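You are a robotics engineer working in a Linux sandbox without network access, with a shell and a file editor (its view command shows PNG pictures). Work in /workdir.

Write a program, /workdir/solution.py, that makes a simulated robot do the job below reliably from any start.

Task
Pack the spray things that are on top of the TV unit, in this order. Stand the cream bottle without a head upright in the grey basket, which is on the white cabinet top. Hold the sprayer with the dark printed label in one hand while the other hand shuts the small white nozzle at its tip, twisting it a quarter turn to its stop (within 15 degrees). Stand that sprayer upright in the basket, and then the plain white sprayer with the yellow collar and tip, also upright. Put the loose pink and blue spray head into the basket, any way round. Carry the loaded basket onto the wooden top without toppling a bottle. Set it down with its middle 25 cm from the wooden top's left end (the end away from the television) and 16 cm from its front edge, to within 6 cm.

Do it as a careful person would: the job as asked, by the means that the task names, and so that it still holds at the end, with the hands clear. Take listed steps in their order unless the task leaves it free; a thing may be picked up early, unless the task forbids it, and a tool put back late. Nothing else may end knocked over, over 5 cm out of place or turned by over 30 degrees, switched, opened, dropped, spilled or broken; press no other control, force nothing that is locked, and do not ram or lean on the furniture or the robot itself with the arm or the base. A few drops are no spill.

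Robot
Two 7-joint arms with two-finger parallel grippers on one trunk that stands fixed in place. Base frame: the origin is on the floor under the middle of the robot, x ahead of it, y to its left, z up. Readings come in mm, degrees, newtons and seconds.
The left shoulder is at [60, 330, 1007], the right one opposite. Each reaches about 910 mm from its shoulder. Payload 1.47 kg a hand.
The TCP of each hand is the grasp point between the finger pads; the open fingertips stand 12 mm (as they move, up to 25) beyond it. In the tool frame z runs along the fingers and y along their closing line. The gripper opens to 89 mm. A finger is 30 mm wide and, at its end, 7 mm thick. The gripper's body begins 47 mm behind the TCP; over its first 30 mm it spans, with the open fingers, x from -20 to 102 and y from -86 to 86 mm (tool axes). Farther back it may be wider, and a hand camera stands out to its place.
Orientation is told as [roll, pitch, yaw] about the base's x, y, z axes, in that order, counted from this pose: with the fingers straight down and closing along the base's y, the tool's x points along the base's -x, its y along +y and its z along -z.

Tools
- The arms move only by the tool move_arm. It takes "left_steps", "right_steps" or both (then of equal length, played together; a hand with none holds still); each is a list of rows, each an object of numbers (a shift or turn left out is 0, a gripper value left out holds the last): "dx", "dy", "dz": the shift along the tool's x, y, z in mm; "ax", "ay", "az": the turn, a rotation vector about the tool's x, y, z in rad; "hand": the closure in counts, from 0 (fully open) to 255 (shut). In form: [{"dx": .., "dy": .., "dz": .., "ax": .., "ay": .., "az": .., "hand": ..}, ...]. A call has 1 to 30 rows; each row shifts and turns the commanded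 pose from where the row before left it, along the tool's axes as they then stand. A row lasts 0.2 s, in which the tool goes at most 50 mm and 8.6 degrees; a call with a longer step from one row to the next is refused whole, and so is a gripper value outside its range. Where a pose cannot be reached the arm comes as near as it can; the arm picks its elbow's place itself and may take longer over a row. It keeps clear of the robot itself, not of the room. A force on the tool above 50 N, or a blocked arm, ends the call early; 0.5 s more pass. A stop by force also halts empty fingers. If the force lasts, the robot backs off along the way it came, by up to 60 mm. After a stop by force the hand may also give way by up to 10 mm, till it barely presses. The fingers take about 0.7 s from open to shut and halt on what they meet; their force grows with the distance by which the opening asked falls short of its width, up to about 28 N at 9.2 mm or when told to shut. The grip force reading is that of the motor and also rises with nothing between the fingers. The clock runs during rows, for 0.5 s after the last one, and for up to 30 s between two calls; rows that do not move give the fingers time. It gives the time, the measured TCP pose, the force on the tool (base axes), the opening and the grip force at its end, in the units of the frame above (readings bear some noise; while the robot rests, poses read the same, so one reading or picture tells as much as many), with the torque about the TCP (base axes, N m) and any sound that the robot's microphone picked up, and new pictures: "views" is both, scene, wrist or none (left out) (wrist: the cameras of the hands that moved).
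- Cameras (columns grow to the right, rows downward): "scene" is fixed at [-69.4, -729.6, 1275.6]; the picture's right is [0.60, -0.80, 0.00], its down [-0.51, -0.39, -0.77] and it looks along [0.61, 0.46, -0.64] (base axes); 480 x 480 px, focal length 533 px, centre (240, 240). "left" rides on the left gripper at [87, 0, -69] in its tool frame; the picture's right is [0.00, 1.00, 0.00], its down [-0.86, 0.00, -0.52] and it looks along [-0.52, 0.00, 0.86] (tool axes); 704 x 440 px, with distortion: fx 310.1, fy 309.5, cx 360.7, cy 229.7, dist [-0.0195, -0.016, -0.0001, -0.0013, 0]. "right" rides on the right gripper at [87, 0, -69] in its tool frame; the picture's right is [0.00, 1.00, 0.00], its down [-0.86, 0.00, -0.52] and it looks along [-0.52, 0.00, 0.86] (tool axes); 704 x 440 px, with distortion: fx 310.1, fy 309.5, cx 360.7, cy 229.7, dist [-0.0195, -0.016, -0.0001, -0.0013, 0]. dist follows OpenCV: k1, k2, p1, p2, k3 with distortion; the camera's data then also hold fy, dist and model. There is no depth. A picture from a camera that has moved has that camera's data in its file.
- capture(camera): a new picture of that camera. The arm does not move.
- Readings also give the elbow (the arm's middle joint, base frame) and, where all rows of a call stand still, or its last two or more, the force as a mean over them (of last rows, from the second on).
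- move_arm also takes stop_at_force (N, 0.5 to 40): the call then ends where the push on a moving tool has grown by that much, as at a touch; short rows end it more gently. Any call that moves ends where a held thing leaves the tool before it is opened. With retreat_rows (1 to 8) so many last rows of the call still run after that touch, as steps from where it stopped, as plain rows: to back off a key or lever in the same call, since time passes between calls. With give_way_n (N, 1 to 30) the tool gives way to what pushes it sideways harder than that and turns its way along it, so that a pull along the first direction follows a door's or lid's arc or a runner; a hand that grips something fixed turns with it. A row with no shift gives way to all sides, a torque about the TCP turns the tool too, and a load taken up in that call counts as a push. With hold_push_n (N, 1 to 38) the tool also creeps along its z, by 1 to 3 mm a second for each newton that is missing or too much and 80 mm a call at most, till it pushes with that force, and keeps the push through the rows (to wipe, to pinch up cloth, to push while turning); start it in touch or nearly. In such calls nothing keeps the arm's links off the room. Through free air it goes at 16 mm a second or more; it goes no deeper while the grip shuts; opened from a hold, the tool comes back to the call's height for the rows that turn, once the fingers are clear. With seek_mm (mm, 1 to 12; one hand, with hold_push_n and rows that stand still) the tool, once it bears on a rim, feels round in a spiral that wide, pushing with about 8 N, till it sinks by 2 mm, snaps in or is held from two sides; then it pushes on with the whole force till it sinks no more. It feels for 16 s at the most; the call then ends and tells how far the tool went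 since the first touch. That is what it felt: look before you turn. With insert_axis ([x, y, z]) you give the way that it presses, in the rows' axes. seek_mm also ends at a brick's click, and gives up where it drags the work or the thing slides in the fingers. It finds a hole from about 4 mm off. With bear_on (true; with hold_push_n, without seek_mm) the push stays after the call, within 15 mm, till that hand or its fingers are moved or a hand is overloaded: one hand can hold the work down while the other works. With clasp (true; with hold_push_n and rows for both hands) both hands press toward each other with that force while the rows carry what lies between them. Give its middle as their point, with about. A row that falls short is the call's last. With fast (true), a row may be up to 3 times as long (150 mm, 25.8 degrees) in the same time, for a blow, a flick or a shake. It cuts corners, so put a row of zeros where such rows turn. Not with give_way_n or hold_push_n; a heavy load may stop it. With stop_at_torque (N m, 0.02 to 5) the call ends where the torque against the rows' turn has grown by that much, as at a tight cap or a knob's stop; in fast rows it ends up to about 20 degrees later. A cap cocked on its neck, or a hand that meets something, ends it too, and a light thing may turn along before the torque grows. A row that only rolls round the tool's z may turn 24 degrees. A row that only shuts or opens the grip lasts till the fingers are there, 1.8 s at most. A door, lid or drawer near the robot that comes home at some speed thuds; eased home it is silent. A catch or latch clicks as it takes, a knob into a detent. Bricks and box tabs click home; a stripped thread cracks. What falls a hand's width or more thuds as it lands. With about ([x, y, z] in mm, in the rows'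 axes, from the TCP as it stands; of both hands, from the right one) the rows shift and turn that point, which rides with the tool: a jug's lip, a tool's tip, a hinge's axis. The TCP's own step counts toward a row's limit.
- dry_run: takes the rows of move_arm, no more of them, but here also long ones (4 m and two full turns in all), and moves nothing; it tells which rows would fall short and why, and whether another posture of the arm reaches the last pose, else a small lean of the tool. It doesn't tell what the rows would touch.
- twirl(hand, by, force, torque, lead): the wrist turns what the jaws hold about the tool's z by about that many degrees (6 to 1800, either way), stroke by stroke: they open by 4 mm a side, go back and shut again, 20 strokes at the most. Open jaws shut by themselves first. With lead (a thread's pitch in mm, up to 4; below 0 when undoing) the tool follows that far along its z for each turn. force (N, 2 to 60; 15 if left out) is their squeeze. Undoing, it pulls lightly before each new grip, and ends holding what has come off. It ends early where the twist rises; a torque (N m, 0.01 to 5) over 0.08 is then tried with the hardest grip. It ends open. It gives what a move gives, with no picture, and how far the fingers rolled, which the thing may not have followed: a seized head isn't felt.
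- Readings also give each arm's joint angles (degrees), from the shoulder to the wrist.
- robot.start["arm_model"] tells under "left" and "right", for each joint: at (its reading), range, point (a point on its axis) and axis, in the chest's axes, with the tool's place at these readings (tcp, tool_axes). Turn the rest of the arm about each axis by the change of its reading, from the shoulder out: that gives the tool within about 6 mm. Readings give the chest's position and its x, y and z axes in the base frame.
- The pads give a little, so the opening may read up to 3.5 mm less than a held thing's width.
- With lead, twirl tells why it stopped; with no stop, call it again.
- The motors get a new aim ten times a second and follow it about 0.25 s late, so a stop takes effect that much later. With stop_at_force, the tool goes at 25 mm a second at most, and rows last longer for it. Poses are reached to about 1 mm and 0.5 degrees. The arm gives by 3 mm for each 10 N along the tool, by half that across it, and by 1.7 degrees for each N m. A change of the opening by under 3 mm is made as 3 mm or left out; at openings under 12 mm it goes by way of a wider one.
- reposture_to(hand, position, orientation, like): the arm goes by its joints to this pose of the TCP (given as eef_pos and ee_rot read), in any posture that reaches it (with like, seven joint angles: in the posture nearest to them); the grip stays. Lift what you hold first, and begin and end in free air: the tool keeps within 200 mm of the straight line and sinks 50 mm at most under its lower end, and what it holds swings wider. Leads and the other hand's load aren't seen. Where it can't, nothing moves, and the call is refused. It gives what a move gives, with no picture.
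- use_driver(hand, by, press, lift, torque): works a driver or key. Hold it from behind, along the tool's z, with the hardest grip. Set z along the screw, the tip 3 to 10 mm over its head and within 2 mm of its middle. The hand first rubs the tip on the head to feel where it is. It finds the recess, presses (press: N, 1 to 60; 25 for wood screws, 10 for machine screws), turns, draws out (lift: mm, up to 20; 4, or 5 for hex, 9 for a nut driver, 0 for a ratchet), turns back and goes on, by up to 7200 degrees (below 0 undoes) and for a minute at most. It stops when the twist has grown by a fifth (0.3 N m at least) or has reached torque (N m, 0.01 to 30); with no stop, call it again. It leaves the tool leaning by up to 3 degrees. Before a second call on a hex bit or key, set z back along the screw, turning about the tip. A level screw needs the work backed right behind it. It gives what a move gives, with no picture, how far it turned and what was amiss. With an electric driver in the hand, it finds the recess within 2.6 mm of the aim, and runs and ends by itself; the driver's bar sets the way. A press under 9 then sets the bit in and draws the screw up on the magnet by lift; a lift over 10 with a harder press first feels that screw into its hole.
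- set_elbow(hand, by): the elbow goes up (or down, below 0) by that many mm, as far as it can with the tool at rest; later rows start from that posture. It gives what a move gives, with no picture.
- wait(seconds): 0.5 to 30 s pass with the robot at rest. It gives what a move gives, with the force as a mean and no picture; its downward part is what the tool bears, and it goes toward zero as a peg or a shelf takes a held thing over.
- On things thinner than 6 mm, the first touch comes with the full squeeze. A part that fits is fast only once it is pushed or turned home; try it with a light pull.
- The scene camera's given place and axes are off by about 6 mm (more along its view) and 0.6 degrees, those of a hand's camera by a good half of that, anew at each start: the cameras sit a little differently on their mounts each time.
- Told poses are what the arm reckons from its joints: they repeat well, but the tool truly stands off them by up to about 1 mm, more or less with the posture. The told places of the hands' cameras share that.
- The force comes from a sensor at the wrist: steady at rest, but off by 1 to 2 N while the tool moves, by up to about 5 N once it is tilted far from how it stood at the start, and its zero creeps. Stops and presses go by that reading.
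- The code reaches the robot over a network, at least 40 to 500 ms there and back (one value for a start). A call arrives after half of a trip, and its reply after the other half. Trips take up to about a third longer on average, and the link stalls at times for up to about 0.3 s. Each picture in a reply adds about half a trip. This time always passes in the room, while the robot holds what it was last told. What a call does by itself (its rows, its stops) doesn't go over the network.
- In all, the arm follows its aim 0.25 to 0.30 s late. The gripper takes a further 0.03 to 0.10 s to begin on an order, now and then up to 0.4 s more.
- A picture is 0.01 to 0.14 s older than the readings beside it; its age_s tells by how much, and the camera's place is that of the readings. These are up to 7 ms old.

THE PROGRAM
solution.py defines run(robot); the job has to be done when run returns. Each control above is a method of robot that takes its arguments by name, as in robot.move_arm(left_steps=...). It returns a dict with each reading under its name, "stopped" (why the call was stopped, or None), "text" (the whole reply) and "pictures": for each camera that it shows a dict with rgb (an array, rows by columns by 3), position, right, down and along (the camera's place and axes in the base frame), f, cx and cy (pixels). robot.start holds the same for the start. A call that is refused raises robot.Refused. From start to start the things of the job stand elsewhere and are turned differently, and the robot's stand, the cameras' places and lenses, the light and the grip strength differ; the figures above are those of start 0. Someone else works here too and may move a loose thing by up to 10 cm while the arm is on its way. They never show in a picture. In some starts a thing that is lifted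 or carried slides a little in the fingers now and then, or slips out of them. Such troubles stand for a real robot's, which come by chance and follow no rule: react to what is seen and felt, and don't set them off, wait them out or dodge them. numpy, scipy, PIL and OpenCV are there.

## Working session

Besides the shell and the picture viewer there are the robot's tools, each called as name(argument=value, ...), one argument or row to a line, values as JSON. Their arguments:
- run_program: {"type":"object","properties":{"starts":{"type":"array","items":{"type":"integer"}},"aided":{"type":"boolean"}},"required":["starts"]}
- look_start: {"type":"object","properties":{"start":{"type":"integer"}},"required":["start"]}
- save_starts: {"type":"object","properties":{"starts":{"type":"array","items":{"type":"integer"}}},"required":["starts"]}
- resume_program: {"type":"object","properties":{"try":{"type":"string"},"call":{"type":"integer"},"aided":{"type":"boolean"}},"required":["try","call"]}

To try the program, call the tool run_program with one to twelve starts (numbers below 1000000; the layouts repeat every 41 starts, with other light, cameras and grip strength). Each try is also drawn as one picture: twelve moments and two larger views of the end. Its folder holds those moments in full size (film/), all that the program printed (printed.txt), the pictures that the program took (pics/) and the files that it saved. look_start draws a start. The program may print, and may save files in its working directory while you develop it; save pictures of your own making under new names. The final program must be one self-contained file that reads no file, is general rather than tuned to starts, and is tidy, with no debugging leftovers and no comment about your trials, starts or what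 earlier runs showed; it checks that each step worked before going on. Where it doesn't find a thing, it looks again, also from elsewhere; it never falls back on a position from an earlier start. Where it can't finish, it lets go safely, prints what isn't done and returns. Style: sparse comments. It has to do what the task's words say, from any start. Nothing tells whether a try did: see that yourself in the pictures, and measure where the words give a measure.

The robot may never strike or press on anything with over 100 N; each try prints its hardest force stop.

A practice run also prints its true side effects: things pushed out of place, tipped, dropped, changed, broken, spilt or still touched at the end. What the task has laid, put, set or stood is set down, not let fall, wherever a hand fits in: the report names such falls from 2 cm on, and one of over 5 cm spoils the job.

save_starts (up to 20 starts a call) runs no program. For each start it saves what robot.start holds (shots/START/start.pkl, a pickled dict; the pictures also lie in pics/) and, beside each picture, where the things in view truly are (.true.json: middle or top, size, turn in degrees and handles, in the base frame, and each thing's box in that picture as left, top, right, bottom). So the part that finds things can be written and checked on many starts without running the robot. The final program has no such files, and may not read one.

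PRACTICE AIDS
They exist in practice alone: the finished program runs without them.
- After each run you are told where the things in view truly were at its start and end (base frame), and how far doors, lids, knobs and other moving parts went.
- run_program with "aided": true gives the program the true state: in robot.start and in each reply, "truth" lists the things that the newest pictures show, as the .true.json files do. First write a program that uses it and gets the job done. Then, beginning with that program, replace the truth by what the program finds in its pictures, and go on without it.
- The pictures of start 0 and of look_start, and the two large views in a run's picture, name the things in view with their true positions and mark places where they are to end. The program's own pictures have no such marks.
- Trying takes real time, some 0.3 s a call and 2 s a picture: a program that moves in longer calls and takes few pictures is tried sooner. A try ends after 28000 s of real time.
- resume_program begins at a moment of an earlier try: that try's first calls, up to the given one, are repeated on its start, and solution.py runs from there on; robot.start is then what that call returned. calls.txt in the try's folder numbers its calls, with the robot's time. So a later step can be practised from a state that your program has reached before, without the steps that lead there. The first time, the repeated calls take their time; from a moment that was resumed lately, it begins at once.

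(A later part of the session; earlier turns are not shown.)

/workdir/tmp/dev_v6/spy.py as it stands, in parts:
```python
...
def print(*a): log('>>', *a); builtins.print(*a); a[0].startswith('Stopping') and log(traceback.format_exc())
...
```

run_program(
  starts=[38,39,1026,1028,1031,1046],
)

```text
start 38: the program ran to its end; ended at 367 s after 156 calls; force stops 0; side effects: none; picture: runs/036_start38/film.png
truly, at the start (base frame, mm): spray bottle middle [550.0, -138.0, 519.0], turned -90.0 degrees; grey basket top [570.0, 111.0, 423.0], turned -90.0 degrees; garden sprayer middle [550.0, -288.0, 519.0], turned -90.0 degrees; triggerless white spray head nozzle middle [550.0, -240.0, 645.0], turned to 90.0 degrees (shut 0.0, open 90.0); triggerless sprayer middle [550.0, -458.0, 519.0], turned -90.0 degrees; pink and blue spray head middle [724.0, -102.0, 486.0], turned 4.0 degrees; basket middle [570.0, 111.0, 473.0], turned -90.0 degrees; wooden tv unit top top [610.0, -340.0, 442.0], turned -90.0 degrees; wall lights switch middle [753.0, 51.0, 625.0], turned to 6.0 degrees (shut -6.0, open 6.0); ceiling light switch middle [753.0, 82.0, 625.0], turned to 6.0 degrees (shut -6.0, open 6.0); tv light switch middle [753.0, 20.0, 625.0], turned to 6.0 degrees (shut -6.0, open 6.0); triggerless white spray head middle [550.0, -284.0, 550.0], turned -90.0 degrees; triggerless yellow-tipped spray head nozzle middle [550.0, -410.0, 645.0], turned to 90.0 degrees (shut 0.0, open 90.0); triggerless yellow-tipped spray head middle [550.0, -454.0, 550.0], turned -90.0 degrees; pink and blue spray head trigger middle [700.0, -62.0, 453.0], turned to -0.0 degrees (shut 0.0, open 20.0); pink and blue spray head nozzle middle [680.0, -39.0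, 433.0], turned to 90.0 degrees (shut 0.0, open 90.0)
truly, at the end (base frame, mm): spray bottle middle [637.0, -311.0, 522.0], turned -65.0 degrees; grey basket top [599.0, -303.0, 445.0], turned -105.0 degrees; garden sprayer middle [578.0, -210.0, 522.0], turned -133.0 degrees; triggerless sprayer middle [540.0, -374.0, 522.0], turned -43.0 degrees; pink and blue spray head middle [640.0, -386.0, 538.0], turned 44.0 degrees; basket middle [599.0, -303.0, 495.0], turned -105.0 degrees; wooden tv unit top top [610.0, -340.0, 442.0], turned -90.0 degrees; triggerless yellow-tipped spray head nozzle middle [505.0, -340.0, 648.0], turned to 90.0 degrees (shut 0.0, open 90.0); triggerless yellow-tipped spray head middle [537.0, -371.0, 553.0], turned -43.0 degrees; triggerless white spray head middle [581.0, -208.0, 553.0], turned -133.0 degrees; pink and blue spray head trigger middle [619.0, -406.0, 488.0], turned to -0.0 degrees (shut 0.0, open 20.0); basket middle [420.0, 850.0, 813.0], turned -4.0 degrees
truly, parts that move: triggerless white spray head nozzle turns from 0 (shut) to 90 (open) degrees: 90 at the start, -0 to 90 on the way, 0 at the end; wall lights switch turns from -6 (shut) to 6 (open) degrees: 6 at the start, 6 to 6 on the way, 6 at the end; ceiling light switch turns from -6 (shut) to 6 (open) degrees: 6 at the start, 6 to 6 on the way, 6 at the end; tv light switch turns from -6 (shut) to 6 (open) degrees: 6 at the start, 6 to 6 on the way, 6 at the end; triggerless yellow-tipped spray head nozzle turns from 0 (shut) to 90 (open) degrees: 90 at the start, 90 to 90 on the way, 90 at the end; pink and blue spray head trigger turns from 0 (shut) to 20 (open) degrees: -0 at the start, -0 to -0 on the way, -0 at the end; pink and blue spray head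 nozzle turns from 0 (shut) to 90 (open) degrees: 90 at the start, 90 to 90 on the way, 90 at the end; left white drawer slides from 0 (shut) to 260 (open) mm: 0 at the start, 0 to 0 on the way, 0 at the end
All done.

start 39: the program ran to its end; ended at 386 s after 163 calls; force stops 0; side effects: none; picture: runs/036_start39/film.png
truly, at the start (base frame, mm): spray bottle middle [646.0, -103.0, 519.0], turned 3.0 degrees; grey basket top [602.0, 126.0, 423.0], turned 169.0 degrees; garden sprayer middle [600.0, -363.0, 519.0], turned -90.0 degrees; triggerless white spray head nozzle middle [600.0, -315.0, 645.0], turned to 90.0 degrees (shut 0.0, open 90.0); triggerless sprayer middle [600.0, -533.0, 519.0], turned -90.0 degrees; pink and blue spray head middle [736.0, -34.0, 535.0], turned 129.0 degrees; basket middle [602.0, 126.0, 473.0], turned 169.0 degrees; wooden tv unit top top [660.0, -290.0, 442.0], turned -90.0 degrees; triggerless white spray head middle [600.0, -359.0, 550.0], turned -90.0 degrees; tv light switch middle [803.0, 70.0, 625.0], turned to 6.0 degrees (shut -6.0, open 6.0); wall lights switch middle [803.0, 101.0, 625.0], turned to 6.0 degrees (shut -6.0, open 6.0); ceiling light switch middle [803.0, 132.0, 625.0], turned to 6.0 degrees (shut -6.0, open 6.0); triggerless yellow-tipped spray head nozzle middle [600.0, -485.0, 645.0], turned to 90.0 degrees (shut 0.0, open 90.0)
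truly, at the end (base frame, mm): spray bottle middle [638.0, -213.0, 522.0], turned 44.0 degrees; grey basket top [635.0, -252.0, 445.0], turned 180.0 degrees; garden sprayer middle [725.0, -304.0, 522.0], turned -124.0 degrees; triggerless white spray head nozzle middle [752.0, -264.0, 648.0], turned to 0.0 degrees (shut 0.0, open 90.0); triggerless sprayer middle [556.0, -297.0, 522.0], turned -3.0 degrees; pink and blue spray head middle [536.0, -189.0, 538.0], turned 132.0 degrees; basket middle [635.0, -252.0, 495.0], turned 180.0 degrees; wooden tv unit top top [660.0, -290.0, 442.0], turned -90.0 degrees; triggerless yellow-tipped spray head nozzle middle [508.0, -295.0, 648.0], turned to 90.0 degrees (shut 0.0, open 90.0); triggerless yellow-tipped spray head middle [553.0, -297.0, 553.0], turned -3.0 degrees; triggerless white spray head middle [727.0, -301.0, 553.0], turned -124.0 degrees
truly, parts that move: triggerless white spray head nozzle turns from 0 (shut) to 90 (open) degrees: 90 at the start, -0 to 90 on the way, 0 at the end; tv light switch turns from -6 (shut) to 6 (open) degrees: 6 at the start, 6 to 6 on the way, 6 at the end; wall lights switch turns from -6 (shut) to 6 (open) degrees: 6 at the start, 6 to 6 on the way, 6 at the end; ceiling light switch turns from -6 (shut) to 6 (open) degrees: 6 at the start, 6 to 6 on the way, 6 at the end; triggerless yellow-tipped spray head nozzle turns from 0 (shut) to 90 (open) degrees: 90 at the start, 90 to 90 on the way, 90 at the end; pink and blue spray head trigger turns from 0 (shut) to 20 (open) degrees: -0 at the start, -0 to -0 on the way, -0 at the end; pink and blue spray head nozzle turns from 0 (shut) to 90 (open) degrees: 90 at the start, 90 to 90 on the way, 90 at the end; right white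 drawer slides from 0 (shut) to 260 (open) mm: 0 at the start, 0 to 0 on the way, 0 at the end
Setback: the basket may have moved.
All done.

start 1026: the program ran to its end; ended at 374 s after 173 calls; force stops 0; side effects: none; picture: runs/036_start1026/film.png
truly, at the start (base frame, mm): spray bottle middle [500.0, -117.0, 519.0], turned -90.0 degrees; grey basket top [488.0, 143.0, 423.0], turned 173.0 degrees; garden sprayer middle [500.0, -267.0, 519.0], turned -90.0 degrees; triggerless white spray head nozzle middle [500.0, -218.0, 645.0], turned to 90.0 degrees (shut 0.0, open 90.0); triggerless sprayer middle [500.0, -437.0, 519.0], turned -90.0 degrees; pink and blue spray head middle [676.0, 41.0, 513.0], turned 113.0 degrees; basket middle [488.0, 143.0, 473.0], turned 173.0 degrees; wooden tv unit top top [560.0, -340.0, 442.0], turned -90.0 degrees; triggerless yellow-tipped spray head nozzle middle [500.0, -388.0, 645.0], turned to 90.0 degrees (shut 0.0, open 90.0); triggerless white spray head middle [500.0, -263.0, 550.0], turned -90.0 degrees; ceiling light switch middle [703.0, 82.0, 625.0], turned to 6.0 degrees (shut -6.0, open 6.0); wall lights switch middle [703.0, 51.0, 625.0], turned to 6.0 degrees (shut -6.0, open 6.0); tv light switch middle [703.0, 20.0, 625.0], turned to 6.0 degrees (shut -6.0, open 6.0); triggerless yellow-tipped spray head middle [500.0, -433.0, 550.0], turned -90.0 degrees
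truly, at the end (base frame, mm): spray bottle middle [530.0, -263.0, 522.0], turned -58.0 degrees; grey basket top [533.0, -303.0, 445.0], turned -179.0 degrees; garden sprayer middle [617.0, -346.0, 522.0], turned -111.0 degrees; triggerless white spray head nozzle middle [635.0, -301.0, 648.0], turned to 0.0 degrees (shut 0.0, open 90.0); triggerless sprayer middle [445.0, -346.0, 522.0], turned 10.0 degrees; pink and blue spray head middle [446.0, -268.0, 538.0], turned -51.0 degrees; basket middle [533.0, -303.0, 495.0], turned -179.0 degrees; wooden tv unit top top [560.0, -340.0, 442.0], turned -90.0 degrees; triggerless yellow-tipped spray head nozzle middle [397.0, -355.0, 648.0], turned to 90.0 degrees (shut 0.0, open 90.0); triggerless yellow-tipped spray head middle [442.0, -347.0, 553.0], turned 10.0 degrees; triggerless white spray head middle [618.0, -343.0, 553.0], turned -111.0 degrees; pink and blue spray head trigger middle [427.0, -245.0, 488.0], turned to -0.0 degrees (shut 0.0, open 20.0); pink and blue spray head nozzle middle [413.0, -228.0, 461.0], turned to 90.0 degrees (shut 0.0, open 90.0)
truly, parts that move: triggerless white spray head nozzle turns from 0 (shut) to 90 (open) degrees: 90 at the start, -0 to 90 on the way, 0 at the end; triggerless yellow-tipped spray head nozzle turns from 0 (shut) to 90 (open) degrees: 90 at the start, 90 to 90 on the way, 90 at the end; ceiling light switch turns from -6 (shut) to 6 (open) degrees: 6 at the start, 6 to 6 on the way, 6 at the end; wall lights switch turns from -6 (shut) to 6 (open) degrees: 6 at the start, 6 to 6 on the way, 6 at the end; tv light switch turns from -6 (shut) to 6 (open) degrees: 6 at the start, 6 to 6 on the way, 6 at the end; pink and blue spray head trigger turns from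 0 (shut) to 20 (open) degrees: -0 at the start, -0 to -0 on the way, -0 at the end; pink and blue spray head nozzle turns from 0 (shut) to 90 (open) degrees: 90 at the start, 90 to 90 on the way, 90 at the end; left white drawer slides from 0 (shut) to 260 (open) mm: 0 at the start, 0 to 0 on the way, 0 at the end
All done.

start 1028: the program ran to its end; ended at 332 s after 166 calls; force stops 0; side effects: none; picture: runs/036_start1028/film.png
truly, at the start (base frame, mm): spray bottle middle [498.0, -185.0, 519.0], turned 91.0 degrees; grey basket top [536.0, 30.0, 423.0], turned -173.0 degrees; garden sprayer middle [452.0, -370.0, 519.0], turned -90.0 degrees; triggerless white spray head nozzle middle [452.0, -321.0, 645.0], turned to 90.0 degrees (shut 0.0, open 90.0); triggerless sprayer middle [452.0, -540.0, 519.0], turned -90.0 degrees; pink and blue spray head middle [672.0, -90.0, 514.0], turned 10.0 degrees; basket middle [536.0, 30.0, 473.0], turned -173.0 degrees; wooden tv unit top top [560.0, -390.0, 442.0], turned -90.0 degrees; triggerless yellow-tipped spray head nozzle middle [452.0, -491.0, 645.0], turned to 90.0 degrees (shut 0.0, open 90.0); triggerless white spray head middle [452.0, -366.0, 550.0], turned -90.0 degrees; triggerless yellow-tipped spray head middle [452.0, -536.0, 550.0], turned -90.0 degrees; tv light switch middle [703.0, -30.0, 625.0], turned to 6.0 degrees (shut -6.0, open 6.0); wall lights switch middle [703.0, 1.0, 625.0], turned to 6.0 degrees (shut -6.0, open 6.0); ceiling light switch middle [703.0, 32.0, 625.0], turned to 6.0 degrees (shut -6.0, open 6.0)
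truly, at the end (base frame, mm): spray bottle middle [624.0, -394.0, 522.0], turned 114.0 degrees; grey basket top [535.0, -354.0, 445.0], turned -179.0 degrees; garden sprayer middle [535.0, -313.0, 522.0], turned -125.0 degrees; triggerless white spray head nozzle middle [563.0, -273.0, 648.0], turned to 0.0 degrees (shut 0.0, open 90.0); triggerless sprayer middle [450.0, -400.0, 522.0], turned -36.0 degrees; pink and blue spray head middle [455.0, -312.0, 538.0], turned -37.0 degrees; basket middle [535.0, -354.0, 495.0], turned -179.0 degrees; wooden tv unit top top [560.0, -390.0, 442.0], turned -90.0 degrees; triggerless yellow-tipped spray head nozzle middle [411.0, -371.0, 648.0], turned to 90.0 degrees (shut 0.0, open 90.0); triggerless yellow-tipped spray head middle [447.0, -397.0, 553.0], turned -36.0 degrees; triggerless white spray head middle [537.0, -310.0, 553.0], turned -125.0 degrees; basket middle [370.0, 800.0, 813.0], turned -4.0 degrees; pink and blue spray head trigger middle [431.0, -294.0, 488.0], turned to -0.0 degrees (shut 0.0, open 20.0); bottle brush middle [635.0, 730.0, 792.0], turned -90.0 degrees; pink and blue spray head nozzle middle [413.0, -280.0, 461.0], turned to 90.0 degrees (shut 0.0, open 90.0)
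truly, parts that move: triggerless white spray head nozzle turns from 0 (shut) to 90 (open) degrees: 90 at the start, -0 to 90 on the way, 0 at the end; triggerless yellow-tipped spray head nozzle turns from 0 (shut) to 90 (open) degrees: 90 at the start, 90 to 90 on the way, 90 at the end; tv light switch turns from -6 (shut) to 6 (open) degrees: 6 at the start, 6 to 6 on the way, 6 at the end; wall lights switch turns from -6 (shut) to 6 (open) degrees: 6 at the start, 6 to 6 on the way, 6 at the end; ceiling light switch turns from -6 (shut) to 6 (open) degrees: 6 at the start, 6 to 6 on the way, 6 at the end; pink and blue spray head trigger turns from 0 (shut) to 20 (open) degrees: -0 at the start, -0 to -0 on the way, -0 at the end; pink and blue spray head nozzle turns from 0 (shut) to 90 (open) degrees: 90 at the start, 90 to 90 on the way, 90 at the end; right white drawer slides from 0 (shut) to 260 (open) mm: 0 at the start, 0 to 0 on the way, 0 at the end
Setback: the left arm was refused a move: it found no way there; nothing moved.
All done.

start 1031: the program ran to its end; ended at 347 s after 166 calls; force stops 0; side effects: none; picture: runs/036_start1031/film.png
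truly, at the start (base frame, mm): spray bottle middle [587.0, -220.0, 519.0], turned 1.0 degrees; grey basket top [553.0, 92.0, 423.0], turned -178.0 degrees; garden sprayer middle [550.0, -371.0, 519.0], turned -90.0 degrees; triggerless white spray head nozzle middle [550.0, -323.0, 645.0], turned to 90.0 degrees (shut 0.0, open 90.0); triggerless sprayer middle [550.0, -541.0, 519.0], turned -90.0 degrees; pink and blue spray head middle [687.0, -51.0, 535.0], turned 92.0 degrees; basket middle [553.0, 92.0, 473.0], turned -178.0 degrees; wooden tv unit top top [610.0, -340.0, 442.0], turned -90.0 degrees; triggerless yellow-tipped spray head nozzle middle [550.0, -493.0, 645.0], turned to 90.0 degrees (shut 0.0, open 90.0); triggerless white spray head middle [550.0, -367.0, 550.0], turned -90.0 degrees; triggerless yellow-tipped spray head middle [550.0, -537.0, 550.0], turned -90.0 degrees; wall lights switch middle [753.0, 51.0, 625.0], turned to 6.0 degrees (shut -6.0, open 6.0); tv light switch middle [753.0, 20.0, 625.0], turned to 6.0 degrees (shut -6.0, open 6.0); ceiling light switch middle [753.0, 82.0, 625.0], turned to 6.0 degrees (shut -6.0, open 6.0)
truly, at the end (base frame, mm): spray bottle middle [669.0, -351.0, 522.0], turned 76.0 degrees; grey basket top [586.0, -310.0, 445.0], turned -179.0 degrees; garden sprayer middle [582.0, -269.0, 522.0], turned -121.0 degrees; triggerless white spray head nozzle middle [606.0, -227.0, 648.0], turned to 0.0 degrees (shut 0.0, open 90.0); triggerless sprayer middle [500.0, -353.0, 522.0], turned -15.0 degrees; pink and blue spray head middle [481.0, -246.0, 538.0], turned 118.0 degrees; basket middle [586.0, -310.0, 495.0], turned -179.0 degrees; wooden tv unit top top [610.0, -340.0, 442.0], turned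 -90.0 degrees; triggerless yellow-tipped spray head nozzle middle [453.0, -340.0, 648.0], turned to 90.0 degrees (shut 0.0, open 90.0); triggerless yellow-tipped spray head middle [496.0, -352.0, 553.0], turned -15.0 degrees; triggerless white spray head middle [583.0, -265.0, 553.0], turned -121.0 degrees; pink and blue spray head trigger middle [495.0, -272.0, 488.0], turned to -0.0 degrees (shut 0.0, open 20.0); pink and blue spray head nozzle middle [505.0, -292.0, 461.0], turned to 90.0 degrees (shut 0.0, open 90.0)
truly, parts that move: triggerless white spray head nozzle turns from 0 (shut) to 90 (open) degrees: 90 at the start, -0 to 90 on the way, 0 at the end; triggerless yellow-tipped spray head nozzle turns from 0 (shut) to 90 (open) degrees: 90 at the start, 90 to 90 on the way, 90 at the end; wall lights switch turns from -6 (shut) to 6 (open) degrees: 6 at the start, 6 to 6 on the way, 6 at the end; tv light switch turns from -6 (shut) to 6 (open) degrees: 6 at the start, 6 to 6 on the way, 6 at the end; ceiling light switch turns from -6 (shut) to 6 (open) degrees: 6 at the start, 6 to 6 on the way, 6 at the end; pink and blue spray head trigger turns from 0 (shut) to 20 (open) degrees: -0 at the start, -0 to -0 on the way, -0 at the end; pink and blue spray head nozzle turns from 0 (shut) to 90 (open) degrees: 90 at the start, 90 to 90 on the way, 90 at the end
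Setback: the pink and blue spray head is not where it was.
All done.

start 1046: the program ran to its end; ended at 495 s after 208 calls; force stops 0; side effects: none; picture: runs/036_start1046/film.png
truly, at the start (base frame, mm): spray bottle middle [523.0, -249.0, 519.0], turned 88.0 degrees; grey basket top [555.0, 112.0, 423.0], turned -179.0 degrees; garden sprayer middle [496.0, -370.0, 519.0], turned -90.0 degrees; triggerless white spray head nozzle middle [496.0, -321.0, 645.0], turned to 90.0 degrees (shut 0.0, open 90.0); triggerless sprayer middle [496.0, -540.0, 519.0], turned -90.0 degrees; pink and blue spray head middle [626.0, -29.0, 513.0], turned 72.0 degrees; basket middle [555.0, 112.0, 473.0], turned -179.0 degrees; wooden tv unit top top [610.0, -390.0, 442.0], turned -90.0 degrees; triggerless white spray head middle [496.0, -366.0, 550.0], turned -90.0 degrees; wall lights switch middle [753.0, 1.0, 625.0], turned to 6.0 degrees (shut -6.0, open 6.0); tv light switch middle [753.0, -30.0, 625.0], turned to 6.0 degrees (shut -6.0, open 6.0); ceiling light switch middle [753.0, 32.0, 625.0], turned to 6.0 degrees (shut -6.0, open 6.0); triggerless yellow-tipped spray head nozzle middle [496.0, -491.0, 645.0], turned to 90.0 degrees (shut 0.0, open 90.0); triggerless yellow-tipped spray head middle [496.0, -536.0, 550.0], turned -90.0 degrees; pink and blue spray head trigger middle [617.0, -58.0, 463.0], turned to -0.0 degrees (shut 0.0, open 20.0); pink and blue spray head nozzle middle [610.0, -79.0, 436.0], turned to 90.0 degrees (shut 0.0, open 90.0)
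truly, at the end (base frame, mm): spray bottle middle [618.0, -270.0, 522.0], turned -137.0 degrees; garden sprayer middle [560.0, -368.0, 522.0], turned -13.0 degrees; triggerless white spray head nozzle middle [512.0, -358.0, 648.0], turned to 0.0 degrees (shut 0.0, open 90.0); triggerless sprayer middle [663.0, -426.0, 522.0], turned 75.0 degrees; pink and blue spray head middle [559.0, -455.0, 538.0], turned 162.0 degrees; basket middle [598.0, -361.0, 495.0], turned -75.0 degrees; wooden tv unit top top [610.0, -390.0, 442.0], turned -90.0 degrees; triggerless white spray head middle [556.0, -368.0, 553.0], turned -13.0 degrees; triggerless yellow-tipped spray head middle [662.0, -430.0, 553.0], turned 75.0 degrees; pink and blue spray head trigger middle [587.0, -464.0, 488.0], turned to -0.0 degrees (shut 0.0, open 20.0)
truly, parts that move: triggerless white spray head nozzle turns from 0 (shut) to 90 (open) degrees: 90 at the start, -0 to 90 on the way, 0 at the end; wall lights switch turns from -6 (shut) to 6 (open) degrees: 6 at the start, 6 to 6 on the way, 6 at the end; tv light switch turns from -6 (shut) to 6 (open) degrees: 6 at the start, 6 to 6 on the way, 6 at the end; ceiling light switch turns from -6 (shut) to 6 (open) degrees: 6 at the start, 6 to 6 on the way, 6 at the end; triggerless yellow-tipped spray head nozzle turns from 0 (shut) to 90 (open) degrees: 90 at the start, 90 to 90 on the way, 90 at the end; pink and blue spray head trigger turns from 0 (shut) to 20 (open) degrees: -0 at the start, -0 to -0 on the way, -0 at the end; pink and blue spray head nozzle turns from 0 (shut) to 90 (open) degrees: 90 at the start, 90 to 90 on the way, 90 at the end; right white drawer slides from 0 (shut) to 260 (open) mm: 0 at the start, 0 to 0 on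 the way, 0 at the end
Setback: the place for the pink and blue spray head has changed.
Setback: the basket may have moved.
All done.
```

View /workdir/runs/036_start1046/film.png

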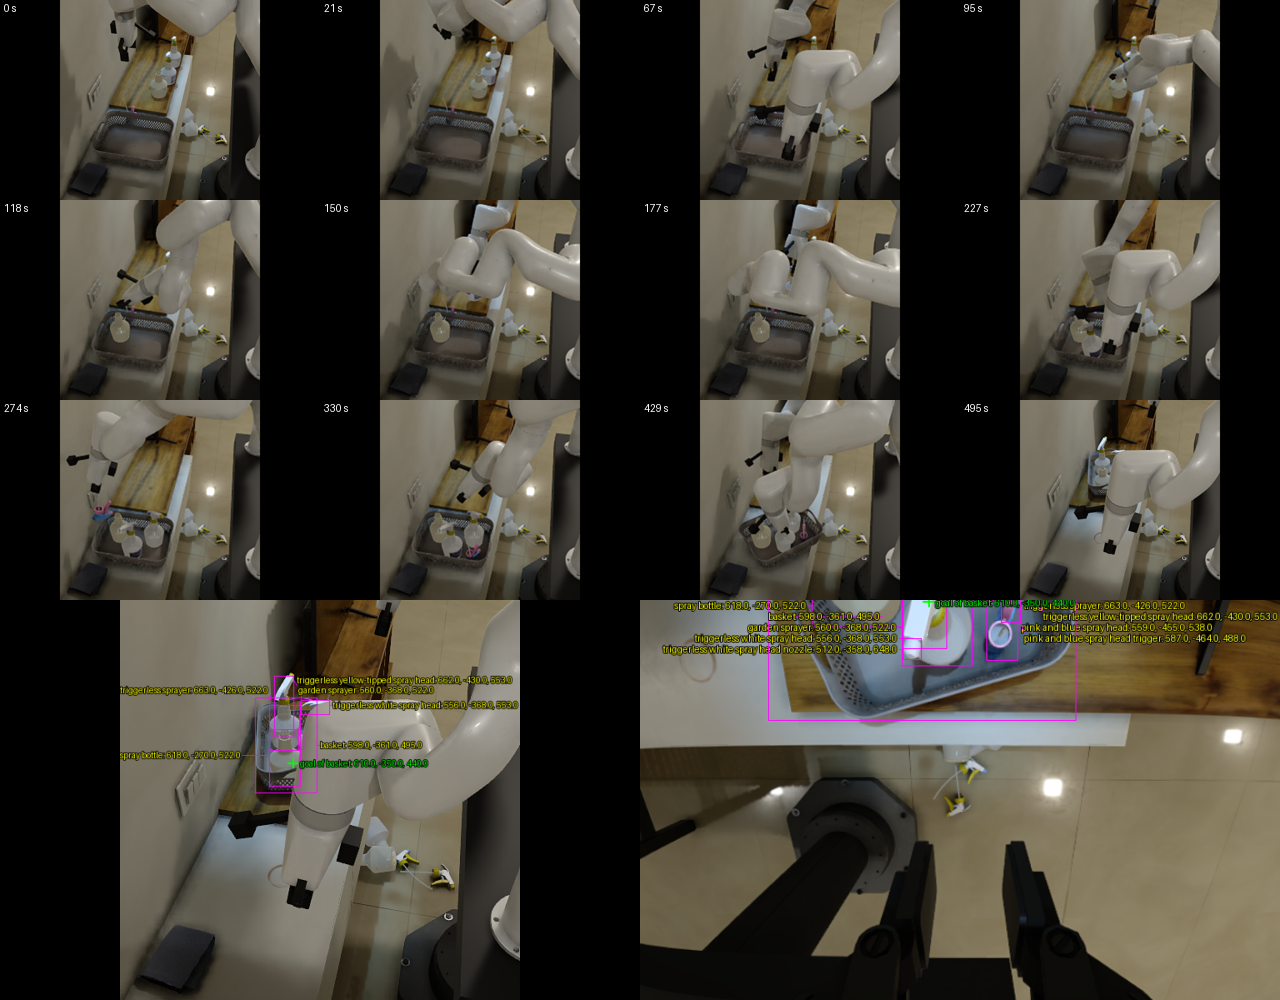

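View /workdir/runs/036_start39/film.png

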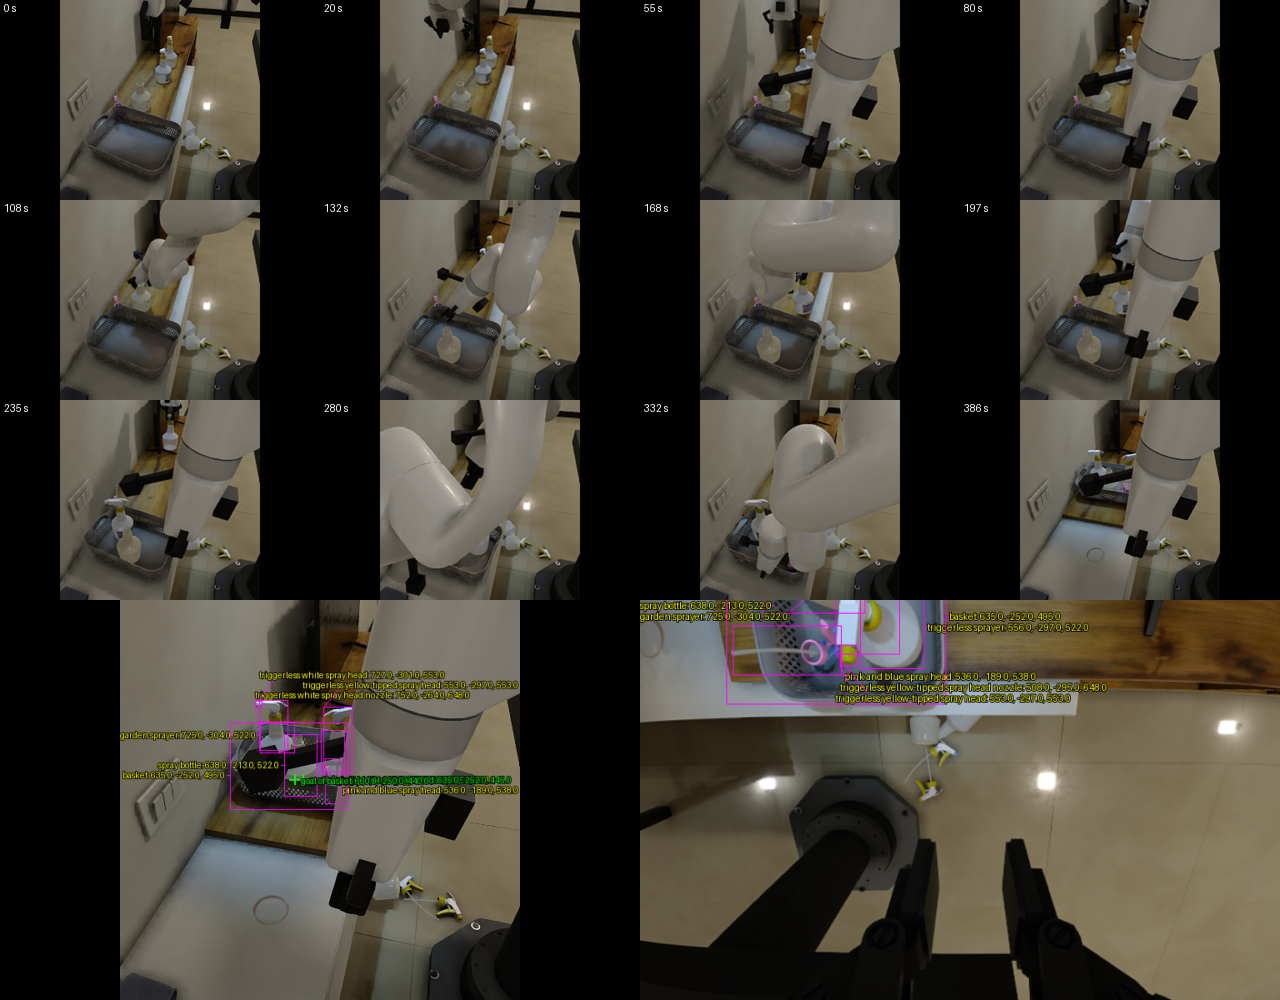

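```bash
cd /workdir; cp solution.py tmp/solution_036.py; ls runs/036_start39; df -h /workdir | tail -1
```

```text
calls.txt
film
film.png
pics
printed.txt
solution.py
/dev/vda        252G  3.8G   78G   5% /
```

run_program(
  starts=[1058,1059,1027,1042,1037,1034],
)

```text
start 1058: the simulator could not run this start; take another

start 1059: the program ran to its end; ended at 480 s after 235 calls; force stops 0; side effects: none; picture: runs/037_start1059/film.png
truly, at the start (base frame, mm): spray bottle middle [593.0, -170.0, 519.0], turned -90.0 degrees; grey basket top [570.0, 110.0, 423.0], turned -90.0 degrees; garden sprayer middle [593.0, -320.0, 519.0], turned -90.0 degrees; triggerless white spray head nozzle middle [593.0, -272.0, 645.0], turned to 90.0 degrees (shut 0.0, open 90.0); triggerless sprayer middle [593.0, -490.0, 519.0], turned -90.0 degrees; pink and blue spray head middle [709.0, 147.0, 440.0], turned -176.0 degrees; basket middle [570.0, 110.0, 473.0], turned -90.0 degrees; wooden tv unit top top [610.0, -340.0, 442.0], turned -90.0 degrees; ceiling light switch middle [753.0, 82.0, 625.0], turned to 6.0 degrees (shut -6.0, open 6.0); wall lights switch middle [753.0, 51.0, 625.0], turned to 6.0 degrees (shut -6.0, open 6.0); tv light switch middle [753.0, 20.0, 625.0], turned to 6.0 degrees (shut -6.0, open 6.0); triggerless white spray head middle [593.0, -316.0, 550.0], turned -90.0 degrees; pink and blue spray head trigger middle [737.0, 96.0, 442.0], turned to -0.0 degrees (shut 0.0, open 20.0); pink and blue spray head nozzle middle [758.0, 68.0, 443.0], turned to 90.0 degrees (shut 0.0, open 90.0); triggerless yellow-tipped spray head nozzle middle [593.0, -442.0, 645.0], turned to 90.0 degrees (shut 0.0, open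 90.0); triggerless yellow-tipped spray head middle [593.0, -486.0, 550.0], turned -90.0 degrees
truly, at the end (base frame, mm): spray bottle middle [638.0, -309.0, 522.0], turned -85.0 degrees; grey basket top [599.0, -303.0, 445.0], turned -104.0 degrees; garden sprayer middle [575.0, -206.0, 522.0], turned -133.0 degrees; triggerless sprayer middle [540.0, -378.0, 522.0], turned -29.0 degrees; pink and blue spray head middle [601.0, -407.0, 538.0], turned -167.0 degrees; basket middle [599.0, -303.0, 495.0], turned -104.0 degrees; wooden tv unit top top [610.0, -340.0, 442.0], turned -90.0 degrees; triggerless yellow-tipped spray head nozzle middle [498.0, -355.0, 648.0], turned to 90.0 degrees (shut 0.0, open 90.0); triggerless yellow-tipped spray head middle [537.0, -376.0, 553.0], turned -29.0 degrees; triggerless white spray head middle [578.0, -204.0, 553.0], turned -133.0 degrees; pink and blue spray head trigger middle [630.0, -401.0, 488.0], turned to -0.0 degrees (shut 0.0, open 20.0)
truly, parts that move: triggerless white spray head nozzle turns from 0 (shut) to 90 (open) degrees: 90 at the start, -0 to 90 on the way, 0 at the end; ceiling light switch turns from -6 (shut) to 6 (open) degrees: 6 at the start, 6 to 6 on the way, 6 at the end; wall lights switch turns from -6 (shut) to 6 (open) degrees: 6 at the start, 6 to 6 on the way, 6 at the end; tv light switch turns from -6 (shut) to 6 (open) degrees: 6 at the start, 6 to 6 on the way, 6 at the end; pink and blue spray head trigger turns from 0 (shut) to 20 (open) degrees: -0 at the start, -0 to -0 on the way, -0 at the end; pink and blue spray head nozzle turns from 0 (shut) to 90 (open) degrees: 90 at the start, 90 to 90 on the way, 90 at the end; triggerless yellow-tipped spray head nozzle turns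 from 0 (shut) to 90 (open) degrees: 90 at the start, 90 to 90 on the way, 90 at the end; right white drawer slides from 0 (shut) to 260 (open) mm: 0 at the start, 0 to 0 on the way, 0 at the end
Setback: the basket was in the way of the pink and blue spray head.
Setback: the way to the pink and blue spray head is not clear.
All done.

start 1027: the program ran to its end; ended at 318 s after 159 calls; force stops 0; side effects: none; picture: runs/037_start1027/film.png
truly, at the start (base frame, mm): spray bottle middle [500.0, -223.0, 519.0], turned -90.0 degrees; grey basket top [491.0, 114.0, 423.0], turned 155.0 degrees; garden sprayer middle [500.0, -373.0, 519.0], turned -90.0 degrees; triggerless white spray head nozzle middle [500.0, -324.0, 645.0], turned to 90.0 degrees (shut 0.0, open 90.0); triggerless sprayer middle [500.0, -543.0, 519.0], turned -90.0 degrees; pink and blue spray head middle [638.0, 11.0, 514.0], turned 84.0 degrees; basket middle [491.0, 114.0, 473.0], turned 155.0 degrees; wooden tv unit top top [560.0, -340.0, 442.0], turned -90.0 degrees; triggerless white spray head middle [500.0, -369.0, 550.0], turned -90.0 degrees; triggerless yellow-tipped spray head nozzle middle [500.0, -494.0, 645.0], turned to 90.0 degrees (shut 0.0, open 90.0); tv light switch middle [703.0, 20.0, 625.0], turned to 6.0 degrees (shut -6.0, open 6.0); triggerless yellow-tipped spray head middle [500.0, -539.0, 550.0], turned -90.0 degrees; wall lights switch middle [703.0, 51.0, 625.0], turned to 6.0 degrees (shut -6.0, open 6.0); ceiling light switch middle [703.0, 82.0, 625.0], turned to 6.0 degrees (shut -6.0, open 6.0); pink and blue spray head trigger middle [634.0, -28.0, 471.0], turned to -0.0 degrees (shut 0.0, open 20.0)
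truly, at the end (base frame, mm): spray bottle middle [531.0, -263.0, 522.0], turned -47.0 degrees; grey basket top [533.0, -307.0, 445.0], turned -180.0 degrees; garden sprayer middle [620.0, -351.0, 522.0], turned -109.0 degrees; triggerless white spray head nozzle middle [636.0, -305.0, 648.0], turned to 0.0 degrees (shut 0.0, open 90.0); triggerless sprayer middle [449.0, -350.0, 522.0], turned 26.0 degrees; pink and blue spray head middle [610.0, -248.0, 538.0], turned 146.0 degrees; basket middle [533.0, -307.0, 495.0], turned -180.0 degrees; wooden tv unit top top [560.0, -340.0, 442.0], turned -90.0 degrees; triggerless yellow-tipped spray head nozzle middle [405.0, -372.0, 648.0], turned to 90.0 degrees (shut 0.0, open 90.0); triggerless yellow-tipped spray head middle [446.0, -352.0, 553.0], turned 26.0 degrees; triggerless white spray head middle [622.0, -347.0, 553.0], turned -109.0 degrees
truly, parts that move: triggerless white spray head nozzle turns from 0 (shut) to 90 (open) degrees: 90 at the start, -0 to 90 on the way, 0 at the end; triggerless yellow-tipped spray head nozzle turns from 0 (shut) to 90 (open) degrees: 90 at the start, 90 to 90 on the way, 90 at the end; tv light switch turns from -6 (shut) to 6 (open) degrees: 6 at the start, 6 to 6 on the way, 6 at the end; wall lights switch turns from -6 (shut) to 6 (open) degrees: 6 at the start, 6 to 6 on the way, 6 at the end; ceiling light switch turns from -6 (shut) to 6 (open) degrees: 6 at the start, 6 to 6 on the way, 6 at the end; pink and blue spray head trigger turns from 0 (shut) to 20 (open) degrees: -0 at the start, -0 to -0 on the way, -0 at the end; pink and blue spray head nozzle turns from 0 (shut) to 90 (open) degrees: 90 at the start, 90 to 90 on the way, 90 at the end; right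 white drawer slides from 0 (shut) to 260 (open) mm: 0 at the start, 0 to 0 on the way, 0 at the end
All done.

start 1042: the program ran to its end; ended at 389 s after 158 calls; force stops 0; side effects: none; picture: runs/037_start1042/film.png
truly, at the start (base frame, mm): spray bottle middle [505.0, -194.0, 519.0], turned 92.0 degrees; grey basket top [468.0, 71.0, 423.0], turned -3.0 degrees; garden sprayer middle [500.0, -398.0, 519.0], turned -90.0 degrees; triggerless white spray head nozzle middle [500.0, -349.0, 645.0], turned to 90.0 degrees (shut 0.0, open 90.0); triggerless sprayer middle [500.0, -568.0, 519.0], turned -90.0 degrees; pink and blue spray head middle [640.0, 7.0, 513.0], turned 90.0 degrees; basket middle [468.0, 71.0, 473.0], turned -3.0 degrees; wooden tv unit top top [560.0, -340.0, 442.0], turned -90.0 degrees; tv light switch middle [703.0, 20.0, 625.0], turned to 6.0 degrees (shut -6.0, open 6.0); wall lights switch middle [703.0, 51.0, 625.0], turned to 6.0 degrees (shut -6.0, open 6.0); triggerless white spray head middle [500.0, -394.0, 550.0], turned -90.0 degrees; ceiling light switch middle [703.0, 82.0, 625.0], turned to 6.0 degrees (shut -6.0, open 6.0); triggerless yellow-tipped spray head middle [500.0, -564.0, 550.0], turned -90.0 degrees; pink and blue spray head trigger middle [640.0, -35.0, 474.0], turned to -0.0 degrees (shut 0.0, open 20.0); pink and blue spray head nozzle middle [640.0, -64.0, 453.0], turned to 90.0 degrees (shut 0.0, open 90.0)
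truly, at the end (base frame, mm): spray bottle middle [617.0, -344.0, 522.0], turned 113.0 degrees; grey basket top [532.0, -302.0, 445.0], turned 0.0 degrees; garden sprayer middle [530.0, -260.0, 522.0], turned -117.0 degrees; triggerless white spray head nozzle middle [552.0, -217.0, 648.0], turned to 0.0 degrees (shut 0.0, open 90.0); triggerless sprayer middle [445.0, -345.0, 522.0], turned -12.0 degrees; pink and blue spray head middle [534.0, -375.0, 538.0], turned -56.0 degrees; basket middle [532.0, -302.0, 495.0], turned 0.0 degrees; wooden tv unit top top [560.0, -340.0, 442.0], turned -90.0 degrees; triggerless yellow-tipped spray head nozzle middle [398.0, -335.0, 648.0], turned to 90.0 degrees (shut 0.0, open 90.0); triggerless yellow-tipped spray head middle [441.0, -345.0, 553.0], turned -12.0 degrees; triggerless white spray head middle [531.0, -257.0, 553.0], turned -117.0 degrees; pink and blue spray head trigger middle [518.0, -351.0, 488.0], turned to -0.0 degrees (shut 0.0, open 20.0); pink and blue spray head nozzle middle [506.0, -333.0, 460.0], turned to 90.0 degrees (shut 0.0, open 90.0)
truly, parts that move: triggerless white spray head nozzle turns from 0 (shut) to 90 (open) degrees: 90 at the start, -0 to 90 on the way, 0 at the end; tv light switch turns from -6 (shut) to 6 (open) degrees: 6 at the start, 6 to 6 on the way, 6 at the end; wall lights switch turns from -6 (shut) to 6 (open) degrees: 6 at the start, 6 to 6 on the way, 6 at the end; ceiling light switch turns from -6 (shut) to 6 (open) degrees: 6 at the start, 6 to 6 on the way, 6 at the end; pink and blue spray head trigger turns from 0 (shut) to 20 (open) degrees: -0 at the start, -0 to -0 on the way, -0 at the end; pink and blue spray head nozzle turns from 0 (shut) to 90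 (open) degrees: 90 at the start, 90 to 90 on the way, 90 at the end; triggerless yellow-tipped spray head nozzle turns from 0 (shut) to 90 (open) degrees: 90 at the start, 90 to 90 on the way, 90 at the end; right white drawer slides from 0 (shut) to 260 (open) mm: 0 at the start, 0 to 0 on the way, 0 at the end
All done.

start 1037: the program ran to its end; ended at 378 s after 164 calls; force stops 0; side effects: none; picture: runs/037_start1037/film.png
truly, at the start (base frame, mm): spray bottle middle [547.0, -157.0, 519.0], turned -5.0 degrees; grey basket top [523.0, 162.0, 423.0], turned -4.0 degrees; garden sprayer middle [550.0, -271.0, 519.0], turned -90.0 degrees; triggerless white spray head nozzle middle [550.0, -222.0, 645.0], turned to 90.0 degrees (shut 0.0, open 90.0); triggerless sprayer middle [550.0, -441.0, 519.0], turned -90.0 degrees; pink and blue spray head middle [702.0, -11.0, 513.0], turned -126.0 degrees; basket middle [523.0, 162.0, 473.0], turned -4.0 degrees; wooden tv unit top top [610.0, -340.0, 442.0], turned -90.0 degrees; ceiling light switch middle [753.0, 83.0, 625.0], turned to 6.0 degrees (shut -6.0, open 6.0); wall lights switch middle [753.0, 52.0, 625.0], turned to 6.0 degrees (shut -6.0, open 6.0); tv light switch middle [753.0, 21.0, 625.0], turned to 6.0 degrees (shut -6.0, open 6.0); triggerless white spray head middle [550.0, -267.0, 550.0], turned -90.0 degrees; triggerless yellow-tipped spray head nozzle middle [550.0, -392.0, 645.0], turned to 90.0 degrees (shut 0.0, open 90.0); triggerless yellow-tipped spray head middle [550.0, -437.0, 550.0], turned -90.0 degrees; pink and blue spray head trigger middle [719.0, 13.0, 463.0], turned to -0.0 degrees (shut 0.0, open 20.0)
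truly, at the end (base frame, mm): spray bottle middle [667.0, -344.0, 522.0], turned 36.0 degrees; grey basket top [584.0, -306.0, 445.0], turned 1.0 degrees; garden sprayer middle [580.0, -266.0, 522.0], turned -116.0 degrees; triggerless white spray head nozzle middle [601.0, -222.0, 648.0], turned to 0.0 degrees (shut 0.0, open 90.0); triggerless sprayer middle [500.0, -352.0, 522.0], turned -10.0 degrees; pink and blue spray head middle [679.0, -272.0, 538.0], turned -59.0 degrees; basket middle [584.0, -306.0, 495.0], turned 1.0 degrees; wooden tv unit top top [610.0, -340.0, 442.0], turned -90.0 degrees; triggerless yellow-tipped spray head nozzle middle [452.0, -343.0, 648.0], turned to 90.0 degrees (shut 0.0, open 90.0); triggerless yellow-tipped spray head middle [496.0, -351.0, 553.0], turned -10.0 degrees; triggerless white spray head middle [582.0, -262.0, 553.0], turned -116.0 degrees
truly, parts that move: triggerless white spray head nozzle turns from 0 (shut) to 90 (open) degrees: 90 at the start, -0 to 90 on the way, 0 at the end; ceiling light switch turns from -6 (shut) to 6 (open) degrees: 6 at the start, 6 to 6 on the way, 6 at the end; wall lights switch turns from -6 (shut) to 6 (open) degrees: 6 at the start, 6 to 6 on the way, 6 at the end; tv light switch turns from -6 (shut) to 6 (open) degrees: 6 at the start, 6 to 6 on the way, 6 at the end; triggerless yellow-tipped spray head nozzle turns from 0 (shut) to 90 (open) degrees: 90 at the start, 90 to 90 on the way, 90 at the end; pink and blue spray head trigger turns from 0 (shut) to 20 (open) degrees: -0 at the start, -0 to -0 on the way, -0 at the end; pink and blue spray head nozzle turns from 0 (shut) to 90 (open) degrees: 90 at the start, 90 to 90 on the way, 90 at the end; left white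 drawer slides from 0 (shut) to 260 (open) mm: 0 at the start, 0 to 0 on the way, 0 at the end
Setback: the pink and blue spray head may have moved.
Setback: the place for the pink and blue spray head has changed.
All done.

start 1034: the program ran to its end; ended at 382 s after 169 calls; force stops 0; side effects: none; picture: runs/037_start1034/film.png
truly, at the start (base frame, mm): spray bottle middle [529.0, -160.0, 519.0], turned -177.0 degrees; grey basket top [574.0, 135.0, 423.0], turned -10.0 degrees; garden sprayer middle [509.0, -320.0, 519.0], turned -90.0 degrees; triggerless white spray head nozzle middle [509.0, -271.0, 645.0], turned to 90.0 degrees (shut 0.0, open 90.0); triggerless sprayer middle [509.0, -490.0, 519.0], turned -90.0 degrees; pink and blue spray head middle [637.0, -10.0, 525.0], turned 107.0 degrees; basket middle [574.0, 135.0, 473.0], turned -10.0 degrees; wooden tv unit top top [610.0, -340.0, 442.0], turned -90.0 degrees; ceiling light switch middle [753.0, 82.0, 625.0], turned to 6.0 degrees (shut -6.0, open 6.0); wall lights switch middle [753.0, 51.0, 625.0], turned to 6.0 degrees (shut -6.0, open 6.0); tv light switch middle [753.0, 20.0, 625.0], turned to 6.0 degrees (shut -6.0, open 6.0); triggerless white spray head middle [509.0, -316.0, 550.0], turned -90.0 degrees; triggerless yellow-tipped spray head nozzle middle [509.0, -441.0, 645.0], turned to 90.0 degrees (shut 0.0, open 90.0); triggerless yellow-tipped spray head middle [509.0, -486.0, 550.0], turned -90.0 degrees; pink and blue spray head trigger middle [641.0, -45.0, 479.0], turned to -0.0 degrees (shut 0.0, open 20.0)
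truly, at the end (base frame, mm): spray bottle middle [583.0, -260.0, 522.0], turned -178.0 degrees; grey basket top [586.0, -304.0, 445.0], turned 1.0 degrees; garden sprayer middle [672.0, -349.0, 522.0], turned -125.0 degrees; triggerless sprayer middle [504.0, -347.0, 522.0], turned -33.0 degrees; pink and blue spray head middle [493.0, -271.0, 538.0], turned -80.0 degrees; basket middle [586.0, -304.0, 495.0], turned 1.0 degrees; wooden tv unit top top [610.0, -340.0, 442.0], turned -90.0 degrees; triggerless yellow-tipped spray head nozzle middle [463.0, -320.0, 648.0], turned to 90.0 degrees (shut 0.0, open 90.0); triggerless yellow-tipped spray head middle [501.0, -345.0, 553.0], turned -33.0 degrees; triggerless white spray head middle [674.0, -346.0, 553.0], turned -125.0 degrees; pink and blue spray head trigger middle [488.0, -241.0, 488.0], turned to -0.0 degrees (shut 0.0, open 20.0)
truly, parts that move: triggerless white spray head nozzle turns from 0 (shut) to 90 (open) degrees: 90 at the start, -0 to 90 on the way, 0 at the end; ceiling light switch turns from -6 (shut) to 6 (open) degrees: 6 at the start, 6 to 6 on the way, 6 at the end; wall lights switch turns from -6 (shut) to 6 (open) degrees: 6 at the start, 6 to 6 on the way, 6 at the end; tv light switch turns from -6 (shut) to 6 (open) degrees: 6 at the start, 6 to 6 on the way, 6 at the end; triggerless yellow-tipped spray head nozzle turns from 0 (shut) to 90 (open) degrees: 90 at the start, 90 to 90 on the way, 90 at the end; pink and blue spray head trigger turns from 0 (shut) to 20 (open) degrees: -0 at the start, -0 to -0 on the way, -0 at the end; pink and blue spray head nozzle turns from 0 (shut) to 90 (open) degrees: 90 at the start, 90 to 90 on the way, 90 at the end; right white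 drawer slides from 0 (shut) to 260 (open) mm: 0 at the start, 0 to 0 on the way, 0 at the end
All done.
```

```bash
cd /workdir; ls -d runs/037*; ls -la runs/037_start1058 2>&1 | head; free -m; dmesg 2>/dev/null | tail -5
cat > tmp/judge.py <<'EOF'
import numpy as np
# start: W, basket(x,y,turn), cream, labelled, plain, head
T={38:((610,-340),(599,-303,-105),(637,-311),(578,-210),(540,-374),(640,-386)),
39:((660,-290),(635,-252,180),(638,-213),(725,-304),(556,-297),(536,-189)),
1026:((560,-340),(533,-303,-179),(530,-263),(617,-346),(445,-346),(446,-268)),
1028:((560,-390),(535,-354,-179),(624,-394),(535,-313),(450,-400),(455,-312)),
1031:((610,-340),(586,-310,-179),(669,-351),(582,-269),(500,-353),(481,-246)),
1046:((610,-390),(598,-361,-75),(618,-270),(560,-368),(663,-426),(559,-455)),
1059:((610,-340),(599,-303,-104),(638,-309),(575,-206),(540,-378),(601,-407)),
1027:((560,-340),(533,-307,-180),(531,-263),(620,-351),(449,-350),(610,-248)),
1042:((560,-340),(532,-302,0),(617,-344),(530,-260),(445,-345),(534,-375)),
1037:((610,-340),(584,-306,1),(667,-344),(580,-266),(500,-352),(679,-272)),
1034:((610,-340),(586,-304,1),(583,-260),(672,-349),(504,-347),(493,-271))}
for s,(W,b,*things) in T.items():
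    a=np.radians(b[2]); R=np.array([[np.cos(a),np.sin(a)],[-np.sin(a),np.cos(a)]])
    print(s,'off goal %.0f mm'%np.hypot(b[0]-W[0],b[1]-W[1]-40),[tuple(int(v) for v in R@(np.array(t)-b[:2])) for t in things])
EOF
python3 tmp/judge.py
```

```text
runs/037_start1027
runs/037_start1034
runs/037_start1037
runs/037_start1042
runs/037_start1059
ls: cannot access 'runs/037_start1058': No such file or directory
               total        used        free      shared  buff/cache   available
Mem:            3984         336        3676          13         190        3648
Swap:              0           0           0
38 off goal 11 mm [(-2, 38), (-84, -44), (83, -38), (69, 61)]
39 off goal 25 mm [(-2, -39), (-90, 51), (79, 45), (99, -62)]
1026 off goal 27 mm [(2, -40), (-83, 44), (88, 41), (86, -36)]
1028 off goal 25 mm [(-88, 41), (0, -40), (85, 44), (79, -43)]
1031 off goal 26 mm [(-82, 42), (3, -41), (86, 41), (103, -65)]
1046 off goal 16 mm [(-82, 42), (-3, -38), (79, 45), (80, -62)]
1059 off goal 11 mm [(-3, 39), (-88, -46), (87, -39), (100, 27)]
1027 off goal 28 mm [(1, -44), (-87, 44), (84, 42), (-77, -58)]
1042 off goal 28 mm [(85, -42), (-2, 42), (-87, -43), (2, -73)]
1037 off goal 27 mm [(82, -39), (-3, 40), (-84, -44), (95, 32)]
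1034 off goal 24 mm [(-2, 44), (85, -46), (-82, -41), (-92, 34)]
```

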